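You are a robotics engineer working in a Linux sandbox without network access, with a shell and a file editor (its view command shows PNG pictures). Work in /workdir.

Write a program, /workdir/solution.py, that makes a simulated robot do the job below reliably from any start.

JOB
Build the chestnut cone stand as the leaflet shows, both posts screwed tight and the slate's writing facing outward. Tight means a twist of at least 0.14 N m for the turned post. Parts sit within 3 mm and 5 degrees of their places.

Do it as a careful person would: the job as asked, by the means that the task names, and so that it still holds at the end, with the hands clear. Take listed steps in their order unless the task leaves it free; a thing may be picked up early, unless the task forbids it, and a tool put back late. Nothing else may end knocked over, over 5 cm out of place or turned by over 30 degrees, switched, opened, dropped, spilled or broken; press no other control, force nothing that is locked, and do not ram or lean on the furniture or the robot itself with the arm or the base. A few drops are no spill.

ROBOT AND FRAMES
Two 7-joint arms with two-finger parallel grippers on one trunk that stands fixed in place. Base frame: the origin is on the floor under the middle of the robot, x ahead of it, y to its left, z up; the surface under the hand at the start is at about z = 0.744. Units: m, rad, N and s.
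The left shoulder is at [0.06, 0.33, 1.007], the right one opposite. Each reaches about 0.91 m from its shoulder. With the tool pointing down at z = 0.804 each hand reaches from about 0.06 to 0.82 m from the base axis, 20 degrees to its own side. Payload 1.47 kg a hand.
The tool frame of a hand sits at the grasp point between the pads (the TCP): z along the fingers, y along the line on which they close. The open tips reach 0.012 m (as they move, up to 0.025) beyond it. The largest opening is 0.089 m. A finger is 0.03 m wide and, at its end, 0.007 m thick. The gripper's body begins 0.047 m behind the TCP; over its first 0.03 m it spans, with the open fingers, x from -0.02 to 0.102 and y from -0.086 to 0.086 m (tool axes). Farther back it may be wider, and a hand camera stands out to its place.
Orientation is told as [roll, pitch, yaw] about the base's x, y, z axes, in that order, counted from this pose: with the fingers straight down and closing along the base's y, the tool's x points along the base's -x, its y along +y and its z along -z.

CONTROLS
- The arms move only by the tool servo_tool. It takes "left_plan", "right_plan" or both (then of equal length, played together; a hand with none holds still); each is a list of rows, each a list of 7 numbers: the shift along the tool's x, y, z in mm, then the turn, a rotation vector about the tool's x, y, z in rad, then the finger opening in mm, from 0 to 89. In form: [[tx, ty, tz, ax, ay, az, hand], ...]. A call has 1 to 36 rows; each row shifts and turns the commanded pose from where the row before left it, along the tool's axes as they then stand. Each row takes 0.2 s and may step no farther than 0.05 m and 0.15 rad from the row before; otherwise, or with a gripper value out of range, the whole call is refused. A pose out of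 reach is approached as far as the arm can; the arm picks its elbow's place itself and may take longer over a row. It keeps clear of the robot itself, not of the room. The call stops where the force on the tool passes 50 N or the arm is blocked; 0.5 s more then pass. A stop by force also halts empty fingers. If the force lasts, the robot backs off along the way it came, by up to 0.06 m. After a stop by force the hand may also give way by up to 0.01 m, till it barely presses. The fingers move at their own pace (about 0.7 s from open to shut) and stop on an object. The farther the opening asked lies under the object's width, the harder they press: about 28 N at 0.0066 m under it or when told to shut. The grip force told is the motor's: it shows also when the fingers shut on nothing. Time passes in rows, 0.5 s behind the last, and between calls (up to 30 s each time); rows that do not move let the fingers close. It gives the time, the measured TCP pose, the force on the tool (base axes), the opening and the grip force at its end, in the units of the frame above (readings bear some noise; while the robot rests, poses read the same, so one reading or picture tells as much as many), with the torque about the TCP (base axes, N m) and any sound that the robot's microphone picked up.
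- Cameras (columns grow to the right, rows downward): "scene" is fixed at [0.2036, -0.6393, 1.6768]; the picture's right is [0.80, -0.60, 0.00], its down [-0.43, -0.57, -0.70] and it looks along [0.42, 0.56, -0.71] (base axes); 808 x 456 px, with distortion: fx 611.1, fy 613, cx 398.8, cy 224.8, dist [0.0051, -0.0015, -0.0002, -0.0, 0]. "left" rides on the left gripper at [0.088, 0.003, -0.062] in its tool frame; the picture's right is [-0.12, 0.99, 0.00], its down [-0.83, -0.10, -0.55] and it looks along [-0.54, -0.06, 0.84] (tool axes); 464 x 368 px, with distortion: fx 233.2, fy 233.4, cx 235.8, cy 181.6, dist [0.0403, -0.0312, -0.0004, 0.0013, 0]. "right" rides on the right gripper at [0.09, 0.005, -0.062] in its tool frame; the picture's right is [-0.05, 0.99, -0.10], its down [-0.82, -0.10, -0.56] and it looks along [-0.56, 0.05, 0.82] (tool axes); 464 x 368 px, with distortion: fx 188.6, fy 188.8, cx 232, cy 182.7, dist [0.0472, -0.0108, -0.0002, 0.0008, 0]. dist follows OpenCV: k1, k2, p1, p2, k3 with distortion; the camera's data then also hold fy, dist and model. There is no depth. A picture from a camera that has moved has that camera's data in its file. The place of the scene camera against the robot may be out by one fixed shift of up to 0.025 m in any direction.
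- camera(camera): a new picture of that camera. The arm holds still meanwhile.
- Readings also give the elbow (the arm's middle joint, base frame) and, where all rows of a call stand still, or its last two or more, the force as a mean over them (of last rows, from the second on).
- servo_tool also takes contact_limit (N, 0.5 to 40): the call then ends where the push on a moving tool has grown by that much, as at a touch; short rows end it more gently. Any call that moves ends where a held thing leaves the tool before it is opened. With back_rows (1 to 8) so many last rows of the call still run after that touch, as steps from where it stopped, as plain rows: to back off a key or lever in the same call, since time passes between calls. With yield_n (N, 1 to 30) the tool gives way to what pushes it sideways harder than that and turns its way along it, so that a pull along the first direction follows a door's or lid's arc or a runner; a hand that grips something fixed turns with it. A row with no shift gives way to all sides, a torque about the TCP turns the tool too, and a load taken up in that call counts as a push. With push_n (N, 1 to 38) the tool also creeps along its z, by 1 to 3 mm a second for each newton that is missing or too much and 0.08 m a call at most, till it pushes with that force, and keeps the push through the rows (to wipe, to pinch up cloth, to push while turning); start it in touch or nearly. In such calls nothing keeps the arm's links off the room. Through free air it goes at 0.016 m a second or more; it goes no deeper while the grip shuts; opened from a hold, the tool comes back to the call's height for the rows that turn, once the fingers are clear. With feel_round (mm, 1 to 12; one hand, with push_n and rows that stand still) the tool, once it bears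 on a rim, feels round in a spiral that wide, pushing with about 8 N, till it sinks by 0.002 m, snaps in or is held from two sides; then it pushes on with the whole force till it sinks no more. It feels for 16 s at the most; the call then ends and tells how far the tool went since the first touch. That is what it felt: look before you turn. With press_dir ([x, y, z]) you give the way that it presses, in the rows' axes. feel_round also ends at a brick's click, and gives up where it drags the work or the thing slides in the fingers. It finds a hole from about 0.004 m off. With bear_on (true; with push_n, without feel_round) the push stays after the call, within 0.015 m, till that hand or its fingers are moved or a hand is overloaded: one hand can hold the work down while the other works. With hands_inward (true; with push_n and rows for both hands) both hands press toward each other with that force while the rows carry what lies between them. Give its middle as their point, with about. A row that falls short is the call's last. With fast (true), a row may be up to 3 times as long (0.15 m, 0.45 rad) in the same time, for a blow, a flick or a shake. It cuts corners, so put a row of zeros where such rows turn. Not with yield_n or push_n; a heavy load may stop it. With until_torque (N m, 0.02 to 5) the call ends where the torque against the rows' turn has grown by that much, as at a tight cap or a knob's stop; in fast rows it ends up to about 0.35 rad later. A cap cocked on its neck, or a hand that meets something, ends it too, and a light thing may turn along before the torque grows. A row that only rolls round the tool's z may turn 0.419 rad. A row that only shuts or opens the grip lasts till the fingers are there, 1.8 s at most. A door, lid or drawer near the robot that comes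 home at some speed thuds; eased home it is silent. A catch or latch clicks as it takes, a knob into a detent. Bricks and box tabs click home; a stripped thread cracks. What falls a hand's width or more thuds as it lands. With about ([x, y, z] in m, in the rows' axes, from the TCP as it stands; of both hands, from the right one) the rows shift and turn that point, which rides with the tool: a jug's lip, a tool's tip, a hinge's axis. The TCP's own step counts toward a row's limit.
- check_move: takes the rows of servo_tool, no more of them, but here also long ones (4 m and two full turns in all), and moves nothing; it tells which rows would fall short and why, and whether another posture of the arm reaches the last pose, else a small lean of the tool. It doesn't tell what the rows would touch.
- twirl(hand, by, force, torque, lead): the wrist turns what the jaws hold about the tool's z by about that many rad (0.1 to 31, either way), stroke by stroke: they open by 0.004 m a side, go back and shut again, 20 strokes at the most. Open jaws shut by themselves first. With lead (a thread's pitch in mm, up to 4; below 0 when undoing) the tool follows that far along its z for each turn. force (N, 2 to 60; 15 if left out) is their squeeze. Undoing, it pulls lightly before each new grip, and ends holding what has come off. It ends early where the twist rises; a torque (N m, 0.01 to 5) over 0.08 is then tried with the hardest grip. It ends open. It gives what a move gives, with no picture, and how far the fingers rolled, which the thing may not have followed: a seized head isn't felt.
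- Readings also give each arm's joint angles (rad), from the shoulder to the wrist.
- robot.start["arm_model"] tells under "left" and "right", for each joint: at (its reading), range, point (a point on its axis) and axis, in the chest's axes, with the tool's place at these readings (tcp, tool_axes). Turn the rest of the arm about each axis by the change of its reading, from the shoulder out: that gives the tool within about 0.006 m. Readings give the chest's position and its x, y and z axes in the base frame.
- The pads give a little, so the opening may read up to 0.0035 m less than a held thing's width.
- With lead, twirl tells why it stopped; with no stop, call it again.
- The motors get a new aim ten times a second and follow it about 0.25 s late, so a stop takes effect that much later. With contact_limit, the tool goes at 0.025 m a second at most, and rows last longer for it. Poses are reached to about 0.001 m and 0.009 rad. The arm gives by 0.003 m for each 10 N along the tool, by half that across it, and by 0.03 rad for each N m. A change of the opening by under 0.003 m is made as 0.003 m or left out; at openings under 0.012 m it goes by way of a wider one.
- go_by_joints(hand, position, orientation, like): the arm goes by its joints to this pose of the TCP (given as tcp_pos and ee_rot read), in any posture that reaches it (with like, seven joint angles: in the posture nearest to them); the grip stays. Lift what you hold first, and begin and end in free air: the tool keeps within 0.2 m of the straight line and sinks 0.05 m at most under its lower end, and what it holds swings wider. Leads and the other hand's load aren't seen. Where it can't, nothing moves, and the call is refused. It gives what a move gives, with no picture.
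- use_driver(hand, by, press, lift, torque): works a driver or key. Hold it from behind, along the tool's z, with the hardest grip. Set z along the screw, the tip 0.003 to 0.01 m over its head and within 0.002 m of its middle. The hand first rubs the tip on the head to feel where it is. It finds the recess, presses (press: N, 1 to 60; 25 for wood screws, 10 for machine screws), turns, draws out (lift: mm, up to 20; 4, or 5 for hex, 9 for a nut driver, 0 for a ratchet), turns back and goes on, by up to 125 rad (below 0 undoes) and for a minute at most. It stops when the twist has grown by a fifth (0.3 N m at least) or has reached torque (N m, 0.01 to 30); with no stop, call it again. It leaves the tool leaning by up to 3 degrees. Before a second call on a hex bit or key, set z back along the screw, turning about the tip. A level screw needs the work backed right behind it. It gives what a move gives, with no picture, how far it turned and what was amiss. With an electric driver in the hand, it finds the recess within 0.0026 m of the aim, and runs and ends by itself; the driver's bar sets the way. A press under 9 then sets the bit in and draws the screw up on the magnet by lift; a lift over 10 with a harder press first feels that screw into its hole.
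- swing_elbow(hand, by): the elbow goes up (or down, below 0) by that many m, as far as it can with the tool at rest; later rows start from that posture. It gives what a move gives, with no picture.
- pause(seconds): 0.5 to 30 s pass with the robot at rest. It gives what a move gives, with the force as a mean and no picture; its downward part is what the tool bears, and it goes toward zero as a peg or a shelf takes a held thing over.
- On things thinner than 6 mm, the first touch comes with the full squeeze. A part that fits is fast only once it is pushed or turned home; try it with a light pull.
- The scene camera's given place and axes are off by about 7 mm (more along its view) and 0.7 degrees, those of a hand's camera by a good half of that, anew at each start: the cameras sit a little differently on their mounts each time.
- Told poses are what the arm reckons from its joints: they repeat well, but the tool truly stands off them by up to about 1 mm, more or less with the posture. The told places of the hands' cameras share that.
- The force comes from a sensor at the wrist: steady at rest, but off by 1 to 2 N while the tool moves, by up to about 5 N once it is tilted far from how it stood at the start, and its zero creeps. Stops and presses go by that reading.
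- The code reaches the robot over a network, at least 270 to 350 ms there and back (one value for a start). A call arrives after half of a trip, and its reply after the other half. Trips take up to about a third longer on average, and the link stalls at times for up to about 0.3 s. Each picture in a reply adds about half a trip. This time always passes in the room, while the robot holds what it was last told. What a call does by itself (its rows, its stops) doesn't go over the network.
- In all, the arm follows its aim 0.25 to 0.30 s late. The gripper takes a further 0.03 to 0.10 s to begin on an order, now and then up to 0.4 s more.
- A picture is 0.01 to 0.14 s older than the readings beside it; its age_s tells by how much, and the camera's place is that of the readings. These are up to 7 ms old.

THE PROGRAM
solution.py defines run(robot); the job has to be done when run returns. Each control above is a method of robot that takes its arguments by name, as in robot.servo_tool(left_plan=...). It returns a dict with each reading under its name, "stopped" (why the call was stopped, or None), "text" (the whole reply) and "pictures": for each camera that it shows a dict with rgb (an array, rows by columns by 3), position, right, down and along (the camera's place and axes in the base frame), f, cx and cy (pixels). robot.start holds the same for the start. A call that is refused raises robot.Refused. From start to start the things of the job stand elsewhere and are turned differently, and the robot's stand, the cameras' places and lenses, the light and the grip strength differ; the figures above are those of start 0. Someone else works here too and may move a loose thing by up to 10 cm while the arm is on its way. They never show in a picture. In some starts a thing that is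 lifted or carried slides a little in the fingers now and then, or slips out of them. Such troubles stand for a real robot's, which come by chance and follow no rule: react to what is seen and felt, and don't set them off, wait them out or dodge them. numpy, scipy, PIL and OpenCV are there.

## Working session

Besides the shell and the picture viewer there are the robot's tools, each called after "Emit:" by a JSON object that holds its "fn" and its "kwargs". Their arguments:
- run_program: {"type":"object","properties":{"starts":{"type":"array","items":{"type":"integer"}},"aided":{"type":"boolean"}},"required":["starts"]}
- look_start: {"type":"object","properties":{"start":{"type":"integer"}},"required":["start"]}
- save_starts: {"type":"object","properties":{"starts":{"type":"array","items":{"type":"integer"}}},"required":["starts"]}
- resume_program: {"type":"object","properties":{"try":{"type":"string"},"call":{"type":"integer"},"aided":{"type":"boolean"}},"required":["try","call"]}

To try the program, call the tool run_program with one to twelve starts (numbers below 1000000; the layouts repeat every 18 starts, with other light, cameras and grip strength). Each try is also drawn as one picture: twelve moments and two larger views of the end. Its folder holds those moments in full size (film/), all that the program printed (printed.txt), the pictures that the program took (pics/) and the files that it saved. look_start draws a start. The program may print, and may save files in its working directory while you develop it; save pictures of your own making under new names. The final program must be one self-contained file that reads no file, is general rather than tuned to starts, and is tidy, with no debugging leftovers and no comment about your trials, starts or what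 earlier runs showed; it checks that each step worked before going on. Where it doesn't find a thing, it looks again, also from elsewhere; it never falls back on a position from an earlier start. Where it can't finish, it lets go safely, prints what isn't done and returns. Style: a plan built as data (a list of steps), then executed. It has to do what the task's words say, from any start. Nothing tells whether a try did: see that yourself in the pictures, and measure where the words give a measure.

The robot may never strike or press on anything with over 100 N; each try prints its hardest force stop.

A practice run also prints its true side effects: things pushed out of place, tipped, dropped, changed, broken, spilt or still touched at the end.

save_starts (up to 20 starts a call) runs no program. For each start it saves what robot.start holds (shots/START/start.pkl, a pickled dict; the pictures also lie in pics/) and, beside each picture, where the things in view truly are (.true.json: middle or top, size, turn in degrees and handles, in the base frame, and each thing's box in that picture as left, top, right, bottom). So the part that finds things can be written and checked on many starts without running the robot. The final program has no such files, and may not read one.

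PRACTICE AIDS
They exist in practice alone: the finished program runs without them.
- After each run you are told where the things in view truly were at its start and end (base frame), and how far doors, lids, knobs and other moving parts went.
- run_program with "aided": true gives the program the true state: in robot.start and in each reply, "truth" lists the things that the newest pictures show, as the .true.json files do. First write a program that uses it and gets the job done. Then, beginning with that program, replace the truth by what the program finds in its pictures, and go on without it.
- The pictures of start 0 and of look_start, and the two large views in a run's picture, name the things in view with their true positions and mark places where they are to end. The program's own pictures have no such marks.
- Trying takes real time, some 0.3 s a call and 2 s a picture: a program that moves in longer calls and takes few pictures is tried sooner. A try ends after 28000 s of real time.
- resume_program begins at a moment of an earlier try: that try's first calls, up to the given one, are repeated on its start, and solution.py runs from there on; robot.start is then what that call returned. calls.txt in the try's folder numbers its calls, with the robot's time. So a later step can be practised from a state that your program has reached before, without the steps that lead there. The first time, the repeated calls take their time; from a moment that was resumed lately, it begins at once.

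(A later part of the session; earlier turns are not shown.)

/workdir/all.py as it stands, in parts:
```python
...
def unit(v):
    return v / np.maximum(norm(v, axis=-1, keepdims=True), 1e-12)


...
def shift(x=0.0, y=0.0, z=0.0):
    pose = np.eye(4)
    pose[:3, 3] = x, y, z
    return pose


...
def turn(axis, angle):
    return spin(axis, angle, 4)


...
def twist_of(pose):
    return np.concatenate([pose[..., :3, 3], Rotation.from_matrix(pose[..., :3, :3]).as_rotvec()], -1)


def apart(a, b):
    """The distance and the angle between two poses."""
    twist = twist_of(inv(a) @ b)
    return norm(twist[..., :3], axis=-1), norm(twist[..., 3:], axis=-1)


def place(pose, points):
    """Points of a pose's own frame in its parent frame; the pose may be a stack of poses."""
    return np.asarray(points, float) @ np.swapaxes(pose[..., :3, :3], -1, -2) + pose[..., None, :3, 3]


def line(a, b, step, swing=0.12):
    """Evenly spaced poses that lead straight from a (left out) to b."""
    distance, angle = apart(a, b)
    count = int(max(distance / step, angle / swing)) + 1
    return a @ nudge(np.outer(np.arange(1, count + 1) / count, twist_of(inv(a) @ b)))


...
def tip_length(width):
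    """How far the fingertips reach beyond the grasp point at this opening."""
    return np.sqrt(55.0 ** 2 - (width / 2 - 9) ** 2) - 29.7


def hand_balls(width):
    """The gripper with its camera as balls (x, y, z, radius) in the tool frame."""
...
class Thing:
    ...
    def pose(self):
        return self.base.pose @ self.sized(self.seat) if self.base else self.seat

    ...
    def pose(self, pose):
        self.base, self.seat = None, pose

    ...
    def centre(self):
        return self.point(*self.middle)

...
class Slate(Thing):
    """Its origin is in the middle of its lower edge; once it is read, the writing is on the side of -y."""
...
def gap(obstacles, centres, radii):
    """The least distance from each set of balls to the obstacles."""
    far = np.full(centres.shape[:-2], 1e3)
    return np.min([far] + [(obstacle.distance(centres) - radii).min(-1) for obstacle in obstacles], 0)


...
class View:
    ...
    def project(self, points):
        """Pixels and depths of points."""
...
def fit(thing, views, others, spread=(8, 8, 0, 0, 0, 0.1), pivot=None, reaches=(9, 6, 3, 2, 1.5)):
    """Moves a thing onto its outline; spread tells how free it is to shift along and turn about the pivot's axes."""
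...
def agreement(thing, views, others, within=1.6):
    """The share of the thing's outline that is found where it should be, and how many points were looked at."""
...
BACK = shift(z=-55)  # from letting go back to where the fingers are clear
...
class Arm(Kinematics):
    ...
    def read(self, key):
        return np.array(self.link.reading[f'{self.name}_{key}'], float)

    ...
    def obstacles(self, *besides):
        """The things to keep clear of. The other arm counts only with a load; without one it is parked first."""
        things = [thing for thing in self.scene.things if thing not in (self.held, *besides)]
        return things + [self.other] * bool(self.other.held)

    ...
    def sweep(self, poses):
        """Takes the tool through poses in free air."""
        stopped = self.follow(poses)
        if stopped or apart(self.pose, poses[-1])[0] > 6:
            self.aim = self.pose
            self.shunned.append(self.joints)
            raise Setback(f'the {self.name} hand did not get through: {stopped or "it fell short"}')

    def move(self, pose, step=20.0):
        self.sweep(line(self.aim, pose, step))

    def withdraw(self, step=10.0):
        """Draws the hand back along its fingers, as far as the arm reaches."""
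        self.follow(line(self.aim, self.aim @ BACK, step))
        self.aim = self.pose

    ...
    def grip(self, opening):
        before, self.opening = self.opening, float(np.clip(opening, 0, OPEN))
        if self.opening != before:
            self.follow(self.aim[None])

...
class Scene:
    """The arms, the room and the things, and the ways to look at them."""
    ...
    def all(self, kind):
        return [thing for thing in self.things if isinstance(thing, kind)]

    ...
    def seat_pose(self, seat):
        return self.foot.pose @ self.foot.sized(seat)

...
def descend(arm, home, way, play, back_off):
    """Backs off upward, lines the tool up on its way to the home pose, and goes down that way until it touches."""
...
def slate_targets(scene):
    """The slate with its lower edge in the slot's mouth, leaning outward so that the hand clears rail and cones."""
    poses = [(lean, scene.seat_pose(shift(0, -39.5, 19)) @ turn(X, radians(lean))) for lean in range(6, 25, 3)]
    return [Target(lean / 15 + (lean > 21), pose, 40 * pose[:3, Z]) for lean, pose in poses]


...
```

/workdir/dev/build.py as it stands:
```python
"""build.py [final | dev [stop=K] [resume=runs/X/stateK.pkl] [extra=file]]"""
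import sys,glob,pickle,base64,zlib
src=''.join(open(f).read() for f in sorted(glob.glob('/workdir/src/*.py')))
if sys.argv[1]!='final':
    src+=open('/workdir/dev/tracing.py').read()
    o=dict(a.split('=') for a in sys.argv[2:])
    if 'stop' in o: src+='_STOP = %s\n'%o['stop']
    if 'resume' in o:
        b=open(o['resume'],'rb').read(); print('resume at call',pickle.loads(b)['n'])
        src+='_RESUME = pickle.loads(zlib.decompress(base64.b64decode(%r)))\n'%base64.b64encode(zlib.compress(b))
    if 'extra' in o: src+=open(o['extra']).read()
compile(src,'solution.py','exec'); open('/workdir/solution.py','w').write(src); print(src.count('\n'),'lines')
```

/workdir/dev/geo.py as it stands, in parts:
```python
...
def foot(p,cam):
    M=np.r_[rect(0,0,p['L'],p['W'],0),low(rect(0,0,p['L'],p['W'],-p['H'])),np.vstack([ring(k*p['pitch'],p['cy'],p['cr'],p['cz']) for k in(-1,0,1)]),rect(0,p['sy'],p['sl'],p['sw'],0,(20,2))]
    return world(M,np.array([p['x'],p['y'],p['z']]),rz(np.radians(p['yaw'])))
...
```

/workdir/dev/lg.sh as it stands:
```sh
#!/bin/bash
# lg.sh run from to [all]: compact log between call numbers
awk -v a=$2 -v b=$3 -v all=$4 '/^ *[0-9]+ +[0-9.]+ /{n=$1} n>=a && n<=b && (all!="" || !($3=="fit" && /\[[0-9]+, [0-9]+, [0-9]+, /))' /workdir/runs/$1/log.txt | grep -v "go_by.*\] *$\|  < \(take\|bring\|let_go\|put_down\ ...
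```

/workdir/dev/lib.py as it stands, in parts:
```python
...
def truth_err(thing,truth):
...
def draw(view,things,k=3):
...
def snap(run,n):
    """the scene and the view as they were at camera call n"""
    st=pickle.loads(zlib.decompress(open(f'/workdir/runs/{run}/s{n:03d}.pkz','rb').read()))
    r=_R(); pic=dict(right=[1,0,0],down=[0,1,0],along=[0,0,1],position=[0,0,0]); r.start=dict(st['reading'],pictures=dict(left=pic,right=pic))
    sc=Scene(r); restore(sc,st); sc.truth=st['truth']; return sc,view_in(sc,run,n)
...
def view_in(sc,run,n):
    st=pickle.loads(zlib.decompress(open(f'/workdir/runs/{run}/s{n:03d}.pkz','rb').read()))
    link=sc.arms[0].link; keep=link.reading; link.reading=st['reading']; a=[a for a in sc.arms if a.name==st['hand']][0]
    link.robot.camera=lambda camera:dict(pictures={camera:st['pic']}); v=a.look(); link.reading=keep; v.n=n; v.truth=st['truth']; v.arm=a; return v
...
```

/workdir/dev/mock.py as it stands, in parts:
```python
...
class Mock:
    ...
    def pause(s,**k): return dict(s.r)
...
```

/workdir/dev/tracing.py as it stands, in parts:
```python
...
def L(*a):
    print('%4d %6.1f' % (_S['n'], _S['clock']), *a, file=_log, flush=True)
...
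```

View /tmp/m.jpg

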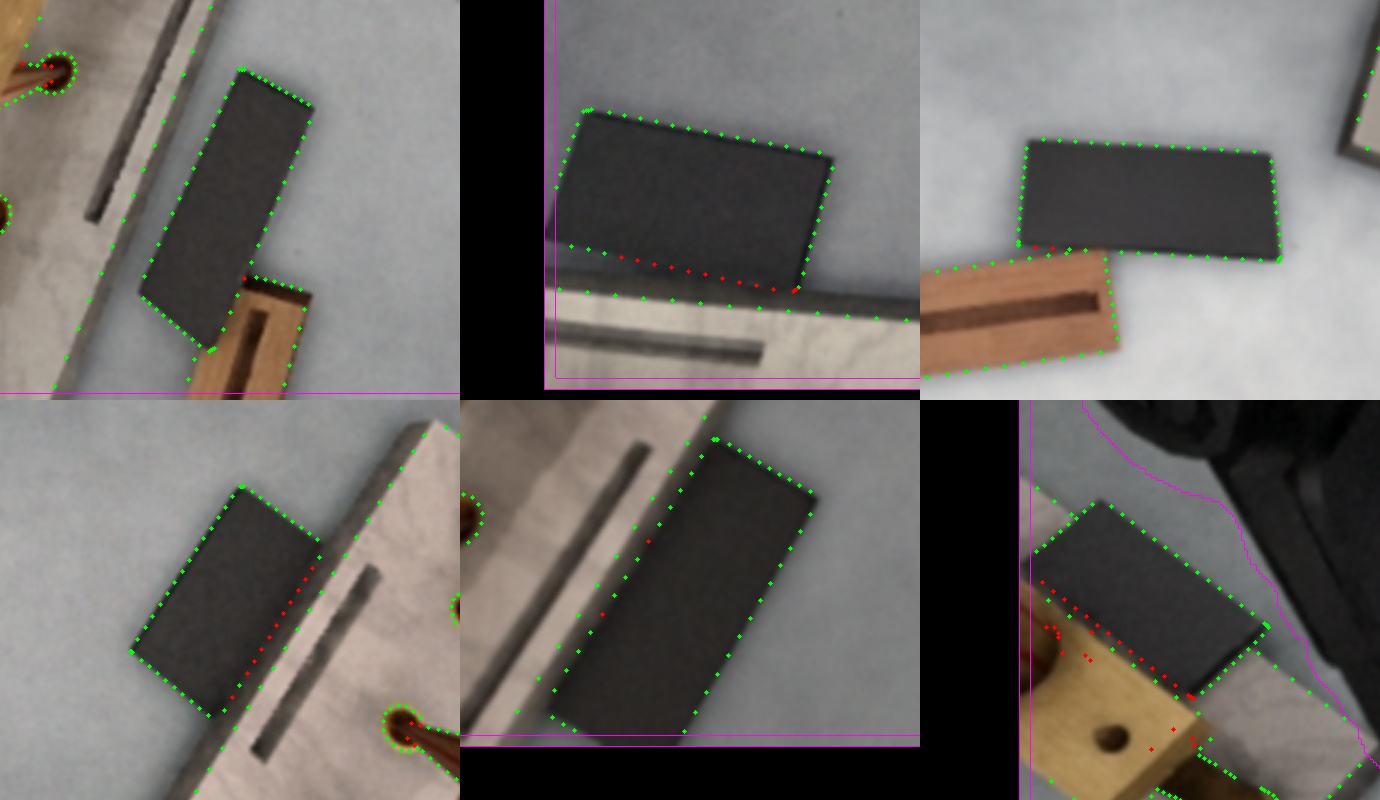

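```bash
cd /workdir/dev; export OMP_NUM_THREADS=1; cat > t30.py <<'E'
from lib import *
run='022_start17'
sc,v=snap(run,485); views=[view_in(sc,run,n) for n in (481,485,527,531)]
s=sc.all(Slate)[0]; s.pose=sc.seat_pose(Slate.seats[0])
print(truth_err(s,v.truth),truth_err(sc.foot,v.truth),[t for t in v.truth if 'slate' in t['name']][0])
ims=[]
for v in views:
    print(agreement(s,[v],sc.things), place(inv(sc.foot.pose),[v.eye]))
    im=draw(v,sc.things,4); c=np.int32(v.project(s.centre[None])[0][0]*4); im=np.pad(im,((400,400),(400,400),(0,0)))[c[1]+130:c[1]+670,c[0]+60:c[0]+740]; ims.append(im[::-1,::-1])
cv2.imwrite('/tmp/m.jpg',np.vstack([np.hstack(ims[i:i+2]) for i in (0,2)]))
E
python3 t30.py; bash lg.sh 022_start17 468 560 | tail -75
```

```text
[ 3.59 -3.67  0.88  0.14] [-0.23 -0.99  0.78  0.14] {'name': 'price slate', 'centre': [0.538, -0.066, 0.789], 'size': [0.126, 0.007, 0.058], 'yaw': -129.0, 'tilt': 11, 'foot_top_z': [0.759, 0.818]}
(np.float64(0.1111111111111111), 7) [[ 96.7  211.82 190.29]]
(np.float64(0.15), 38) [[  24.68 -209.66  204.24]]
(np.float64(0.1111111111111111), 7) [[ 98.48 209.79 185.93]]
(np.float64(0.175), 38) [[  24.27 -213.32  198.71]]
 469 fit slate@[527.4 -56.1 827.4] rpy[18. -0.2 -129. ] [468, 469] share 0.90/47 moved [0.2 0.6 0.3] 0.4° err [1.36 -0.06 -1.6 ]
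 469 < check_hold hold [-39.26 0.07 60.75 -3.14 0. 0.01] err [1.36 -0.06 -1.6 ]
 470 l 2 -> [494.5 -82.2 856. ] w6.7 g28.3 F[-0.4 -0.4 0.3] 
 471 l 10c3.0 -> [504. -88.7 819.6] w6.7 g27.7 F[-0.4 0.6 0.8] @10 TOUCH
 471 short of [0.6 1.2 0.9]
 471 > right_slate
 472 l 1 -> [504.2 -90.7 820.9] w13.7 g1.3 F[0.7 -3. 3.3] 
 473 l 16 -> [511.8 -97.2 843.7] w12.8 g0.1 F[-0.4 -0.6 4.5] 
 474 l 12 -> [500.3 -88.8 896.8] w13.2 g0.0 F[-0.3 -0.6 1.5] 
 474 < right_slate 
 474 > check_seated
 485 fit slate@[538.7 -67.8 784.3] rpy[4. 0.8 -127.9] [481, 485] share 0.73/42 moved [-3.5 1.6 -5.6] 4.1° err [0.66 -1.8 -4.68]
 485 SEATED slate False err [0.66 -1.8 -4.68]
 485 ! SETBACK in check_seated the slate does not sit in its place
 485 STEP 8 stand the slate in the slot, its writing outward
 485 > free_hands
 489 > Scene.relearn
 491 l 1 -> [432. 286.7 1064.6] w88.8 g0.1 F[-0.2 -0.4 1.8] 
 524 < Scene.relearn scale 0.969 table 746.3
 foot@[571.7 -93.6 769.5] rpy[0. 0. -128.9] err [-0.28 -0.6 0.78]
 rail@[583. -102.7 857.7] rpy[0. 0. -128.9]* err [0.04 0.28 -0.29]
 cone@[583. -102.7 859.7] rpy[0. 0. -128.9]* err [1.04 -0.72 1.27]
 post@[494.9 -212.1 818. ] rpy[0. 0. -128.9]* err [-0.1 -0.14 -0.56]
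 post@[671.2 6.7 818. ] rpy[0. 0. -128.9]* err [-0.81 -0.31 -0.56]
 cone@[631.7 -42.4 859.7] rpy[0. 0. -128.9]* err [-0.33 -1.36 1.27]
 slate@[538.7 -67.8 784.3] rpy[4. 0.8 -127.9] err [0.66 -1.8 -4.68]
 slate holder@[860.6 -397.2 754. ] rpy[0. 0. -115.5] 
 cone@[532.2 -163.3 860.3] rpy[0.9 1.7 -128.8] err [-0.23 0.98 1.96]
 524 > check_seated
 531 fit slate@[538.6 -67.5 785.3] rpy[4.2 0.8 -128.1] [527, 531] share 0.68/42 moved [-3.5 1.7 -4.6] 4.4° err [0.64 -1.48 -3.67]
 531 SEATED slate False err [0.64 -1.48 -3.67]
 531 ! SETBACK in check_seated the slate does not sit in its place
 531 > writing_on
 533 fit slate@[538.1 -66.5 785.3] rpy[4.2 0.8 -128.2] [533] share 0.71/36 moved [-0.6 1. 0. ] 0.2° err [0.07 -0.52 -3.67]
 533 < writing_on 1
 534 r 1 -> [510. -2.3 925.5] w60.9 g0.1 F[0.1 -0.3 -1.2] 
 536 fit slate@[537.5 -62.8 785.3] rpy[4.2 0.8 -128.3] [536] share 0.62/32 moved [-0.6 3.7 0. ] 0.0° err [-0.49 3.16 -3.67]
 537 r 1 -> [529.3 -8.6 860.8] w60.9 g0.1 F[-0.1 -0.2 -0.8] 
 538 r 14c5 -> [546.3 -20.5 810.1] w60.9 g0.0 F[-0.1 -0.3 -0.8] 
 538 short of [0.3 0.1 0.3]
 539 r 1 -> [552.2 -24.4 817.5] w10.7 g27.7 F[5.4 -6.4 9.4] 
 540 r 8 -> [527.4 -7.5 864.4] w6.7 g27.8 F[0.2 -0.8 -4.5] 
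 541 r 4 -> [546.9 -21.8 862.9] w6.7 g28.4 F[-0.7 0.2 -2.1] 
 547 fit slate@[529.5 -59.4 825.6] rpy[15.2 0.6 -128.7] [546, 547] share 0.58/64 moved [0.2 -0.6 -2.5] 0.8° err [-0.49 -0.4 0.56]
 547 < check_hold hold [-39.68 -0.14 68.11 0. -3.13 0. ] err [-0.49 -0.4 0.56]
 547 fit foot@[578.4 -96.9 769.5] rpy[0. 0. -134.1] [546, 547] share 0.14/113 moved [6.1 -3.4 0. ] 5.2° err [28.41 -22.9 0.78]
 547 STEP 7 set in the third cone
 547 > free_hands
 547 > put_back
 552 r 4 -> [533. -9.1 878.7] w6.7 g27.5 F[0. 0.1 -2.4] 
 553 fit slate@[519.2 -49.6 842.6] rpy[21.9 0.9 -128. ] [553] share 0.90/19 moved [-0.4 -0.2 0.3] 0.1° err [-0.76 -0.58 0.61]
 553 < check_hold hold [-40.06 -0.26 67.76 0. -3.13 -0. ] err [-0.76 -0.58 0.61]
 554 r 2 -> [534.2 -10.2 874.8] w6.7 g27.8 F[-0.3 -0.1 -2. ] 
 555 r 18c3.0 -> [545.3 -18.6 839.6] w6.7 g28.2 F[-0.2 -0.1 -2.2] @12 TOUCH
 555 short of [-10.5 7. 30.2]
 556 r 3 -> [544.4 -17. 844.9] w6.7 g27.9 F[-0.2 -0.4 -2.2] 
 557 r 13c3.0 -> [546.2 -18. 839. ] w6.7 g27.6 F[-0.4 -0.2 -2.2] @4 TOUCH
 557 short of [-9.6 7.6 29.6]
 558 r 3 -> [544.2 -17.3 844.2] w6.7 g28.6 F[-0.5 -0.4 -2.4] 
 559 r 13c3.0 -> [545.5 -19. 838.6] w6.7 g27.7 F[-0.4 0.1 -2. ] @4 TOUCH
 559 short of [-10.3 6.6 29.2]
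 559 > let_go
 560 r 1 -> [545.6 -18.7 838.8] w14.1 g0.1 F[-0.5 0.3 -0.9] 
```

```bash
cd /workdir; grep -h "SEATED slate" runs/02*/log.txt runs/01[89]*/log.txt | awk '{print $5}' | sort | uniq -c; grep -l "SEATED slate False" runs/*/log.txt; cat > dev/s2state.py <<'E'
"""s2state.py run n : snapshot -> /tmp/state.pkl"""
import sys,zlib,pickle
st=pickle.loads(zlib.decompress(open(f'/workdir/runs/{sys.argv[1]}/s{int(sys.argv[2]):03d}.pkz','rb').read()))
for k in ('pic','truth','hand'): st.pop(k)
pickle.dump(st,open('/tmp/state.pkl','wb'))
E
python3 dev/s2state.py 022_start17 469; cat > dev/x4.py <<'E'

def _tr(sc, tag):
    r = sc.arms[1].link.robot.camera(camera='right')
    t = [t for t in r['truth'] if t['name'] == 'price slate'][0]
    a = sc.arms[0]; F = inv(sc.foot.pose)
    print(tag, 'slate', place(F, [1000 * np.array(t['centre'])])[0] / sc.foot.scale, 'tilt', t.get('tilt'), 'tips', place(F @ a.pose, [[0, 0, tip_length(a.width)]])[0] / sc.foot.scale, 'F', a.read('wrist_force') @ sc.foot.pose[:3, :3])
def run(robot):
    sc = Scene(robot); arm = sc.arms[0]
    tg = min(slate_targets(sc), key=lambda t: apart(t.pose, arm.pose @ arm.hold)[1])
    descend(arm, tg.pose @ inv(arm.hold), unit(tg.rise), 1.2, 0); _tr(sc, 'down')
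    scene = sc
    slate, arm.held = arm.held, None
    arm.grip(13); _tr(sc, 'open')
    tips = place(inv(arm.hold), [[0, 0, tip_length(13)]])[0]
    tops = scene.seat_pose(shift(0, -40, 74)) @ turn(X, radians(range(12, 27, 2))) @ shift(0, *-tips[1:]) @ inv(arm.hold)
    balls = hand_balls(13)
    top = tops[np.minimum(gap(arm.obstacles(slate), place(tops, balls[:, :3]), balls[:, 3]), 7).argmax()]
    inward = scene.foot.pose[:3, Y]
    for p in np.concatenate([line(arm.aim, top, 3), [shift(*sway * inward) @ top for sway in (2, 3, 3, 0, -2, -2, 0)]]):
        arm.sweep(p[None]); _tr(sc, 'step')
    arm.withdraw(step=5); _tr(sc, 'out')
E
python3 dev/build.py dev resume=/tmp/state.pkl extra=dev/x4.py
```

```text
      4 False
     13 True
runs/020_start13/log.txt
runs/021_start13/log.txt
runs/022_start17/log.txt
resume at call 469
2293 lines
```

Emit:
{"fn": "resume_program", "kwargs": {"try": "022_start17", "call": 469, "aided": true}}

```text
start 17: the program ran to its end; ended at 1262 s after 39 calls; force stops 0; side effects: none; picture: runs/023_start17/film.png
truly, at the start (base frame, m): marble foot middle [0.582, -0.099, 0.761], turned -128.0 degrees; holed rail middle [0.847, -0.148, 0.751], turned -110.0 degrees; paper cone middle [0.707, 0.152, 0.76], turned 99.0 degrees; paper cone middle [0.706, 0.223, 0.76], turned 102.0 degrees; paper cone middle [0.725, 0.337, 0.76], turned 89.0 degrees; price slate middle [0.865, -0.399, 0.78], turned 64.0 degrees; turned post middle [0.715, -0.384, 0.757], turned 100.0 degrees; turned post middle [0.489, -0.353, 0.757], turned 132.0 degrees
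truly, at the end (base frame, m): marble foot middle [0.572, -0.093, 0.761], turned -129.0 degrees; holed rail middle [0.583, -0.103, 0.858], turned 51.0 degrees; paper cone middle [0.582, -0.102, 0.839], turned 97.0 degrees; paper cone middle [0.534, -0.164, 0.839], turned -45.0 degrees; paper cone middle [0.632, -0.041, 0.839], turned 6.0 degrees; price slate middle [0.542, -0.069, 0.789], turned -129.0 degrees; turned post middle [0.495, -0.212, 0.82], turned 72.0 degrees; turned post middle [0.672, 0.007, 0.82], turned -38.0 degrees
down slate [ -0.59 -49.24  47.18] tilt 18 tips [ 39.42 -50.    51.84] F [ 0.27 -0.81  1.7 ]
open slate [ -0.13 -44.88  44.09] tilt 12 tips [ 39.92 -48.48  53.08] F [0.78 2.69 2.7 ]
step slate [ -0.13 -44.88  44.09] tilt 12 tips [ 39.85 -48.65  53.68] F [0.18 1.05 1.5 ]
step slate [ -0.13 -44.88  44.09] tilt 12 tips [ 40.   -48.    56.58] F [0.59 0.22 1.5 ]
step slate [ -0.13 -44.88  44.09] tilt 12 tips [ 40.45 -46.82  58.66] F [0.51 0.16 1.5 ]
step slate [ -0.13 -44.88  44.09] tilt 12 tips [ 40.26 -45.35  61.4 ] F [0.59 0.22 1.5 ]
step slate [  0.67 -44.23  44.09] tilt 10 tips [ 40.04 -44.61  63.86] F [ 0.34 -0.11  1.5 ]
step slate [  0.02 -43.43  44.09] tilt 8 tips [ 40.19 -43.23  66.07] F [0.3  0.11 1.5 ]
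step slate [  0.83 -42.78  44.09] tilt 7 tips [ 41.11 -42.04  69.09] F [0.03 0.28 1.8 ]
step slate [  0.18 -41.98  44.09] tilt 6 tips [ 40.83 -41.27  71.09] F [0.37 0.17 1.4 ]
step slate [  0.33 -40.53  44.09] tilt 2 tips [ 41.23 -39.72  73.63] F [ 0.28 -0.03  1.8 ]
step slate [ -0.16 -38.28  44.09] tilt 2 tips [ 41.09 -37.63  74.24] F [0.64 0.   2.3 ]
step slate [  0.33 -40.53  44.09] tilt 0 tips [ 41.15 -36.39  74.34] F [0.3  0.11 2.5 ]
step slate [  0.33 -40.53  44.09] tilt 0 tips [ 41.14 -36.48  74.45] F [ 0.34 -0.11  2.6 ]
step slate [ -0.32 -39.73  44.09] tilt 0 tips [ 40.88 -39.61  74.35] F [ 0.48 -0.12  1.9 ]
step slate [ -0.32 -39.73  44.09] tilt 0 tips [ 41.   -41.95  73.93] F [ 0.42 -0.04  1.8 ]
step slate [ -0.32 -39.73  44.09] tilt 0 tips [ 40.81 -41.71  73.82] F [ 0.42 -0.04  1.9 ]
step slate [ -0.32 -39.73  44.09] tilt 0 tips [ 40.76 -39.3   74.04] F [0.36 0.03 1.9 ]
out slate [ -0.32 -39.73  44.09] tilt 0 tips [ 40.97 -51.21 129.67] F [0.3  0.11 1.4 ]
```

```bash
cd /workdir; cat > dev/x4.py <<'E'

def _tr(sc):
    r = sc.arms[1].link.robot.camera(camera='right')
    return [t for t in r['truth'] if t['name'] == 'price slate'][0].get('tilt')
def run(robot):
    scene = sc = Scene(robot); arm = sc.arms[0]
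    tg = min(slate_targets(sc), key=lambda t: apart(t.pose, arm.pose @ arm.hold)[1])
    descend(arm, tg.pose @ inv(arm.hold), unit(tg.rise), 1.2, 0)
    slate, arm.held = arm.held, None
    arm.grip(13); low = arm.aim
    tips = place(inv(arm.hold), [[0, 0, tip_length(13)]])[0]
    inward = scene.foot.pose[:3, Y]
    for z, sways in ((74, (2, 3, 3, 0, -2, -2, 0)), (71, (0,) * 6), (69, (0,) * 6)):
      out = []
      for dz, dy in ((0, 0), (0, 0), (2, 0), (-2, 0), (0, 2), (0, -2), (2, -2), (-2, -2), (-2, 2), (2, 2)):
        tops = scene.seat_pose(shift(0, -40 + dy, z + dz)) @ turn(X, radians(range(12, 27, 2))) @ shift(0, *-tips[1:]) @ inv(arm.hold)
        balls = hand_balls(13)
        k = np.minimum(gap(arm.obstacles(slate), place(tops, balls[:, :3]), balls[:, 3]), 7).argmax(); top = tops[k]
        arm.sweep(np.concatenate([line(arm.aim, top, 3), [shift(*sway * inward) @ top for sway in sways]]))
        arm.withdraw(step=5); robot.pause(seconds=2); t = _tr(sc); out.append((dz, dy, t))
        arm.grip(40); arm.move(shift(z=-6) @ top, 5); arm.grip(24); arm.move(low, 4); arm.grip(13)
      print(z, 12 + 2 * k, out, _tr(sc))
E
python3 dev/build.py dev resume=/tmp/state.pkl extra=dev/x4.py
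```

```text
resume at call 469
2294 lines
```

Emit:
{"fn": "resume_program", "kwargs": {"try": "022_start17", "call": 469, "aided": true}}

```text
start 17: the program crashed; ended at 1427 s after 90 calls; force stops 0; side effects: cone is still touched; cone rail is still touched; picture: runs/024_start17/film.png
truly, at the start (base frame, m): marble foot middle [0.582, -0.099, 0.761], turned -128.0 degrees; holed rail middle [0.847, -0.148, 0.751], turned -110.0 degrees; paper cone middle [0.707, 0.152, 0.76], turned 99.0 degrees; paper cone middle [0.706, 0.223, 0.76], turned 102.0 degrees; paper cone middle [0.725, 0.337, 0.76], turned 89.0 degrees; price slate middle [0.865, -0.399, 0.78], turned 64.0 degrees; turned post middle [0.715, -0.384, 0.757], turned 100.0 degrees; turned post middle [0.489, -0.353, 0.757], turned 132.0 degrees
truly, at the end (base frame, m): marble foot middle [0.571, -0.093, 0.761], turned -129.0 degrees; holed rail middle [0.583, -0.102, 0.859], turned 51.0 degrees; paper cone middle [0.583, -0.102, 0.839], turned 97.0 degrees; paper cone middle [0.533, -0.161, 0.838], turned -41.0 degrees; paper cone middle [0.632, -0.041, 0.839], turned 5.0 degrees; price slate middle [0.541, -0.069, 0.789], turned -129.0 degrees; turned post middle [0.494, -0.211, 0.82], turned 72.0 degrees; turned post middle [0.672, 0.007, 0.82], turned -38.0 degrees
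Traceback (most recent call last):
  File "solution.py", line 2293, in run
    arm.grip(40); arm.move(shift(z=-6) @ top, 5); arm.grip(24); arm.move(low, 4); arm.grip(13)
                  ~~~~~~~~^^^^^^^^^^^^^^^^^^^^^^
  File "solution.py", line 956, in move
    self.sweep(line(self.aim, pose, step))
    ~~~~~~~~~~^^^^^^^^^^^^^^^^^^^^^^^^^^^^
  File "solution.py", line 953, in sweep
    raise Setback(f'the {self.name} hand did not get through: {stopped or "it fell short"}')
<run_path>.Setback: the left hand did not get through: it fell short
```

```bash
cd /workdir; python3 - <<'E'
s=open('dev/x4.py').read()
s=s.replace("arm.grip(40); arm.move(shift(z=-6) @ top, 5); arm.grip(24); arm.move(low, 4); arm.grip(13)","arm.move(tops[5] @ BACK); arm.grip(34); arm.move(shift(z=-6) @ tops[5], 5); arm.grip(24); arm.move(low, 4); arm.grip(13)")
s=s.replace("out.append((dz, dy, t))","print((dz, dy, 12+2*int(k), t), end=' ')").replace("print(z, 12 + 2 * k, out, _tr(sc))","print('z', z, _tr(sc))")
open('dev/x4.py','w').write(s)
E
python3 dev/build.py dev resume=/tmp/state.pkl extra=dev/x4.py
```

```text
resume at call 469
2294 lines
```

Emit:
{"fn": "resume_program", "kwargs": {"try": "022_start17", "call": 469, "aided": true}}

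```text
start 17: the program ran to its end; ended at 1850 s after 306 calls; force stops 0; side effects: cone slate is still touched; picture: runs/025_start17/film.png
truly, at the start (base frame, m): marble foot middle [0.582, -0.099, 0.761], turned -128.0 degrees; holed rail middle [0.847, -0.148, 0.751], turned -110.0 degrees; paper cone middle [0.707, 0.152, 0.76], turned 99.0 degrees; paper cone middle [0.706, 0.223, 0.76], turned 102.0 degrees; paper cone middle [0.725, 0.337, 0.76], turned 89.0 degrees; price slate middle [0.865, -0.399, 0.78], turned 64.0 degrees; turned post middle [0.715, -0.384, 0.757], turned 100.0 degrees; turned post middle [0.489, -0.353, 0.757], turned 132.0 degrees
truly, at the end (base frame, m): marble foot middle [0.57, -0.092, 0.761], turned -129.0 degrees; holed rail middle [0.582, -0.102, 0.858], turned 51.0 degrees; paper cone middle [0.582, -0.102, 0.839], turned 97.0 degrees; paper cone middle [0.531, -0.162, 0.839], turned -46.0 degrees; paper cone middle [0.631, -0.04, 0.839], turned 6.0 degrees; price slate middle [0.536, -0.065, 0.789], turned -129.0 degrees; turned post middle [0.492, -0.211, 0.82], turned 71.0 degrees; turned post middle [0.671, 0.007, 0.82], turned -38.0 degrees
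(0, 0, 12, 11) (0, 0, 12, 0) (2, 0, 14, 0) (-2, 0, 12, 0) (0, 2, 14, 0) (0, -2, 12, 0) (2, -2, 12, 11) (-2, -2, 12, 0) (-2, 2, 14, 0) (2, 2, 14, 0) z 74 11
(0, 0, 12, 0) (0, 0, 12, 0) (2, 0, 12, 0) (-2, 0, 14, 0) (0, 2, 14, 0) (0, -2, 12, 0) (2, -2, 12, 11) (-2, -2, 12, 0) (-2, 2, 16, 0) (2, 2, 14, 0) z 71 11
(0, 0, 14, 0) (0, 0, 14, 0) (2, 0, 12, 0) (-2, 0, 14, 0) (0, 2, 16, 0) (0, -2, 12, 0) (2, -2, 12, 11) (-2, -2, 12, 0) (-2, 2, 16, 0) (2, 2, 14, 0) z 69 11
```

```bash
cd /workdir; cat > dev/x4.py <<'E'

def _tr(sc):
    r = sc.arms[1].link.robot.camera(camera='right')
    t = [t for t in r['truth'] if t['name'] == 'price slate'][0]
    return int(t.get('tilt') * np.sign(place(inv(sc.foot.pose), [1000 * np.array(t['centre'])])[0, 1] / sc.foot.scale + 40))
def run(robot):
    scene = sc = Scene(robot); arm = sc.arms[0]
    tg = min(slate_targets(sc), key=lambda t: apart(t.pose, arm.pose @ arm.hold)[1])
    descend(arm, tg.pose @ inv(arm.hold), unit(tg.rise), 1.2, 0)
    slate, arm.held = arm.held, None
    inward = scene.foot.pose[:3, Y]
    arm.grip(13); low = shift(*2 * inward) @ arm.aim
    tips = place(inv(arm.hold), [[0, 0, tip_length(13)]])[0]
    for z, narrow, k in ((70, 13, 2), (70, 10, 2), (70, 10, 6)):
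      for dz, dy in ((0, 0), (2, 0), (-2, 0), (2, -2), (-2, -2), (0, -3.5), (0, -5), (-2, 2), (2, 2), (0, 3.5), (0, 5), (0, 6.5)):
        tops = scene.seat_pose(shift(0, -40 + dy, z + dz)) @ turn(X, radians(range(12, 27, 2))) @ shift(0, *-tips[1:]) @ inv(arm.hold)
        top = tops[k]
        arm.move(top, 3); arm.grip(narrow); arm.move(shift(z=8) @ top, 1)
        arm.withdraw(); robot.pause(seconds=2); t = _tr(sc); print((dz, dy, t), end=' ')
        tops = scene.seat_pose(shift(0, -40, 67)) @ turn(X, radians(range(12, 27, 2))) @ shift(0, *-tips[1:]) @ inv(arm.hold)
        arm.move(tops[5] @ BACK); arm.grip(38); arm.move(tops[5], 5); arm.grip(24); arm.move(low, 4); arm.grip(13)
      print('z', z, narrow, k, _tr(sc))
E
python3 dev/build.py dev resume=/tmp/state.pkl extra=dev/x4.py
```

```text
resume at call 469
2294 lines
```

Emit:
{"fn": "resume_program", "kwargs": {"try": "022_start17", "call": 469, "aided": true}}

```text
start 17: the program ran to its end; ended at 1995 s after 426 calls; force stops 0; side effects: cone slate is still touched; picture: runs/026_start17/film.png
truly, at the start (base frame, m): marble foot middle [0.582, -0.099, 0.761], turned -128.0 degrees; holed rail middle [0.847, -0.148, 0.751], turned -110.0 degrees; paper cone middle [0.707, 0.152, 0.76], turned 99.0 degrees; paper cone middle [0.706, 0.223, 0.76], turned 102.0 degrees; paper cone middle [0.725, 0.337, 0.76], turned 89.0 degrees; price slate middle [0.865, -0.399, 0.78], turned 64.0 degrees; turned post middle [0.715, -0.384, 0.757], turned 100.0 degrees; turned post middle [0.489, -0.353, 0.757], turned 132.0 degrees
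truly, at the end (base frame, m): marble foot middle [0.572, -0.093, 0.761], turned -129.0 degrees; holed rail middle [0.583, -0.102, 0.858], turned 51.0 degrees; paper cone middle [0.582, -0.102, 0.839], turned 97.0 degrees; paper cone middle [0.533, -0.164, 0.839], turned -45.0 degrees; paper cone middle [0.632, -0.041, 0.839], turned 6.0 degrees; price slate middle [0.538, -0.066, 0.789], turned -129.0 degrees; turned post middle [0.495, -0.212, 0.82], turned 72.0 degrees; turned post middle [0.672, 0.007, 0.82], turned -38.0 degrees
(0, 0, 0) (2, 0, 0) (-2, 0, 0) (2, -2, -11) (-2, -2, -11) (0, -3.5, -11) (0, -5, -11) (-2, 2, 0) (2, 2, 0) (0, 3.5, 0) (0, 5, 0) (0, 6.5, 0) z 70 13 2 -11
(0, 0, 0) (2, 0, 0) (-2, 0, 0) (2, -2, 0) (-2, -2, 0) (0, -3.5, -11) (0, -5, -11) (-2, 2, 0) (2, 2, 0) (0, 3.5, 0) (0, 5, 0) (0, 6.5, 0) z 70 10 2 -11
(0, 0, 0) (2, 0, 0) (-2, 0, 0) (2, -2, 0) (-2, -2, 0) (0, -3.5, -11) (0, -5, -11) (-2, 2, 0) (2, 2, 0) (0, 3.5, 0) (0, 5, 0) (0, 6.5, 11) z 70 10 6 -11
```

```bash
cd /workdir/dev; export OMP_NUM_THREADS=1; cat > t31.py <<'E'
from lib import *
for f in sorted(glob.glob('/workdir/runs/0[12]*_start*/log.txt')):
    run=f.split('/')[-2]; L=open(f).read().split('\n')
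    for i,l in enumerate(L):
        if 'SEATED slate' in l:
            ns=eval(re.search(r'\] (\[[0-9, ]+\]) share',L[i-1]).group(1))
            try: sc,v=snap(run,ns[-1]); views=[view_in(sc,run,n) for n in ns]
            except Exception as e: continue
            s=sc.all(Slate)[0]; fit(sc.foot,views,sc.things,spread=(3,3,0,0,0,.03)); goal=sc.seat_pose(Slate.seats[0])
            tr=[t for v in views for t in v.truth if t['name']=='price slate']
            o=''
            for sp in ((1.5,0.7,1.5,0.15,0.04,0.01),(1.5,0.5,0.7,0.2,0.04,0.005)):
                s.pose=goal; r=fit(s,views,sc.things,sp,goal); t=twist_of(inv(goal)@s.pose); t[3:]*=57.3
                o+=' | %s %.2f'%(t.round(1),r[0])
            print(run,len(ns),tr[0].get('tilt') if tr else None,o)
E
python3 t31.py
```

```text
017_start0 2 0  | [ 0.4  0.4 -1.5 -0.8  0.2  0.3] 0.90 | [ 0.3  0.2 -0.7 -0.7  0.1  0.1] 0.87
017_start2 2 0  | [-0.5 -0.  -0.9 -0.6 -0.3 -0.4] 0.88 | [-0.6 -0.  -0.5 -0.6 -0.2 -0.2] 0.88
017_start4 2 0  | [ 0.1 -0.2 -0.5 -0.1  0.1  0.1] 0.92 | [ 0.2 -0.1 -0.2  0.   0.1  0.1] 0.92
020_start0 2 0  | [ 0.1  0.7 -0.7 -0.2  0.2 -0. ] 0.87 | [-0.   0.4 -0.3 -0.3  0.1 -0. ] 0.85
020_start1 2 0  | [-0.1  0.2 -0.   0.2 -0.2 -0.2] 0.85 | [-0.1  0.1 -0.   0.1 -0.2 -0.1] 0.85
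020_start10 2 0  | [ 0.3  0.3 -1.6  0.1 -0.4 -0.1] 0.95 | [ 0.4  0.3 -0.7  0.1 -0.6 -0. ] 0.94
020_start12 2 0  | [ 0.3 -0.  -1.4 -1.4  0.3  0.1] 0.90 | [ 0.3 -0.  -0.9 -1.3  0.3  0.1] 0.89
020_start13 2 5  | [-2.9 -0.3  2.1  0.1  2.1 -0.3] 0.91 | [-3.4 -0.1  0.8  0.2  2.3 -0.1] 0.80
020_start13 2 5  | [-3.1 -0.   2.  -0.9  3.7 -0.2] 0.79 | [-3.1 -0.   0.9 -1.5  3.7 -0.1] 0.79
020_start3 2 0  | [-0.5 -0.2  0.8  0.2  1.6  0.5] 0.79 | [-0.4 -0.1  0.3  0.4  1.4  0.3] 0.79
020_start5 2 0  | [-0.4 -0.  -0.2 -0.4  0.4  0.2] 0.88 | [-0.4 -0.  -0.1 -0.3  0.3  0.1] 0.88
020_start6 2 0  | [ 0.   0.2 -0.7  0.4 -1.3 -0.3] 0.86 | [ 0.1  0.1 -0.3  0.3 -1.5 -0.1] 0.85
020_start7 2 0  | [-0.3 -0.2 -1.3 -0.1  0.4  0. ] 0.92 | [-0.5 -0.1 -0.6 -0.   0.5  0. ] 0.94
020_start8 2 0  | [ 0.4  0.2 -0.2 -0.5 -0.8  0. ] 0.93 | [ 0.4  0.1 -0.1 -0.5 -0.8  0. ] 0.93
021_start13 2 5  | [-2.9 -0.2  1.8 -0.9  3.5 -0.4] 0.78 | [-3.  -0.   1.  -0.8  3.6 -0.1] 0.75
021_start13 2 0  | [ 0.  -0.1 -0.9 -0.1  0.1 -0. ] 0.79 | [-0.  -0.1 -0.4  0.1  0.1 -0. ] 0.79
022_start17 2 11  | [ 0.6  0.  -0.9 10.9 -0.  -0.1] 0.83 | [ 0.6  0.  -0.3 11.2 -0.  -0. ] 0.83
022_start17 2 11  | [ 0.7 -0.  -0.4 10.6  0.1 -0. ] 0.81 | [ 0.7 -0.  -0.2 10.8  0.  -0. ] 0.83
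022_start2 2 0  | [-0.  -0.  -2.  -0.3  0.2  0.1] 0.79 | [-0.  -0.1 -0.7  0.3  0.2 -0. ] 0.82
022_start9 2 0  | [-0.2 -0.1 -0.6  0.2  0.3  0.1] 0.90 | [-0.1 -0.1 -0.3  0.4  0.3  0. ] 0.85
```

```bash
cd /workdir/dev; export OMP_NUM_THREADS=1; cat > t31.py <<'E'
from lib import *
SP={Slate:(2.5,0.7,2.5,0.15,0.04,0.01),Post:(1.5,1.5,3,0.03,0.03,0),Cone:(1.5,1.5,3,0.03,0.03,0),Rail:(1.5,1.5,3,0.03,0.03,0.03)}
R={k:[] for k in SP}
for f in sorted(glob.glob('/workdir/runs/02*_start*/log.txt')):
    run=f.split('/')[-2]; L=open(f).read().split('\n')
    for i,l in enumerate(L):
        if 'SEATED' in l:
            K=globals()[l.split()[3].capitalize()]
            ns=eval(re.search(r'\] (\[[0-9, ]+\]) share',L[i-1]).group(1)); c=np.array(re.search(r'@\[([^\]]*)\]',L[i-1]).group(1).split(),float)
            sc,v=snap(run,ns[-1]); views=[view_in(sc,run,n) for n in ns]
            s=min(sc.all(K),key=lambda t:norm(t.centre-c)); fit(sc.foot,views,sc.things,spread=(3,3,0,0,0,.03)); goal=min((sc.seat_pose(x) for x in K.seats),key=lambda p:norm(p[:3,3]-c))
            s.pose=goal; m=s.centre; r=fit(s,views,sc.things,SP[K],goal); d=norm(s.centre-m); a=np.degrees(apart(goal,s.pose)[1])
            ok=r[0]>.5 and d<3.5 and a<np.degrees(s.slant)
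            if not ok or l.split()[4]=='False': print(run,ns,K.name,l.split()[4],ok,'%.2f %.1f %.1f'%(r[0],d,a))
            else: R[K].append((r[0],d,a))
for k,v in R.items(): print(k.name,len(v),np.percentile(v,[0,50,90,100],axis=0).T.round(2).tolist())
E
python3 t31.py
```

```text
020_start1 [297, 298] cone False False 0.73 4.6 0.7
020_start13 [323, 324] cone False False 0.02 4.0 1.4
020_start13 [333, 337] cone False False 0.00 1.4 0.4
020_start13 [423, 424] slate False False 0.91 3.3 2.4
020_start13 [430, 436] slate True False 0.81 2.9 4.0
020_start8 [248, 249] cone True False 0.79 3.8 1.6
021_start13 [443, 448] slate False False 0.78 2.8 3.8
022_start17 [481, 485] slate False False 0.83 5.7 10.7
022_start17 [527, 531] slate False False 0.81 5.5 10.5
slate 12 [[0.79, 0.87, 0.93, 0.95], [0.26, 1.16, 2.06, 2.58], [0.14, 0.48, 1.51, 1.8]]
post 40 [[0.84, 0.9, 0.9, 0.92], [0.1, 0.69, 1.5, 2.45], [0.02, 0.44, 0.93, 1.46]]
cone 58 [[0.53, 0.75, 0.84, 0.91], [0.37, 1.62, 2.51, 3.18], [0.14, 0.77, 1.56, 2.06]]
rail 19 [[0.52, 0.84, 0.91, 0.96], [0.36, 0.96, 1.42, 2.45], [0.1, 0.21, 0.47, 0.68]]
```

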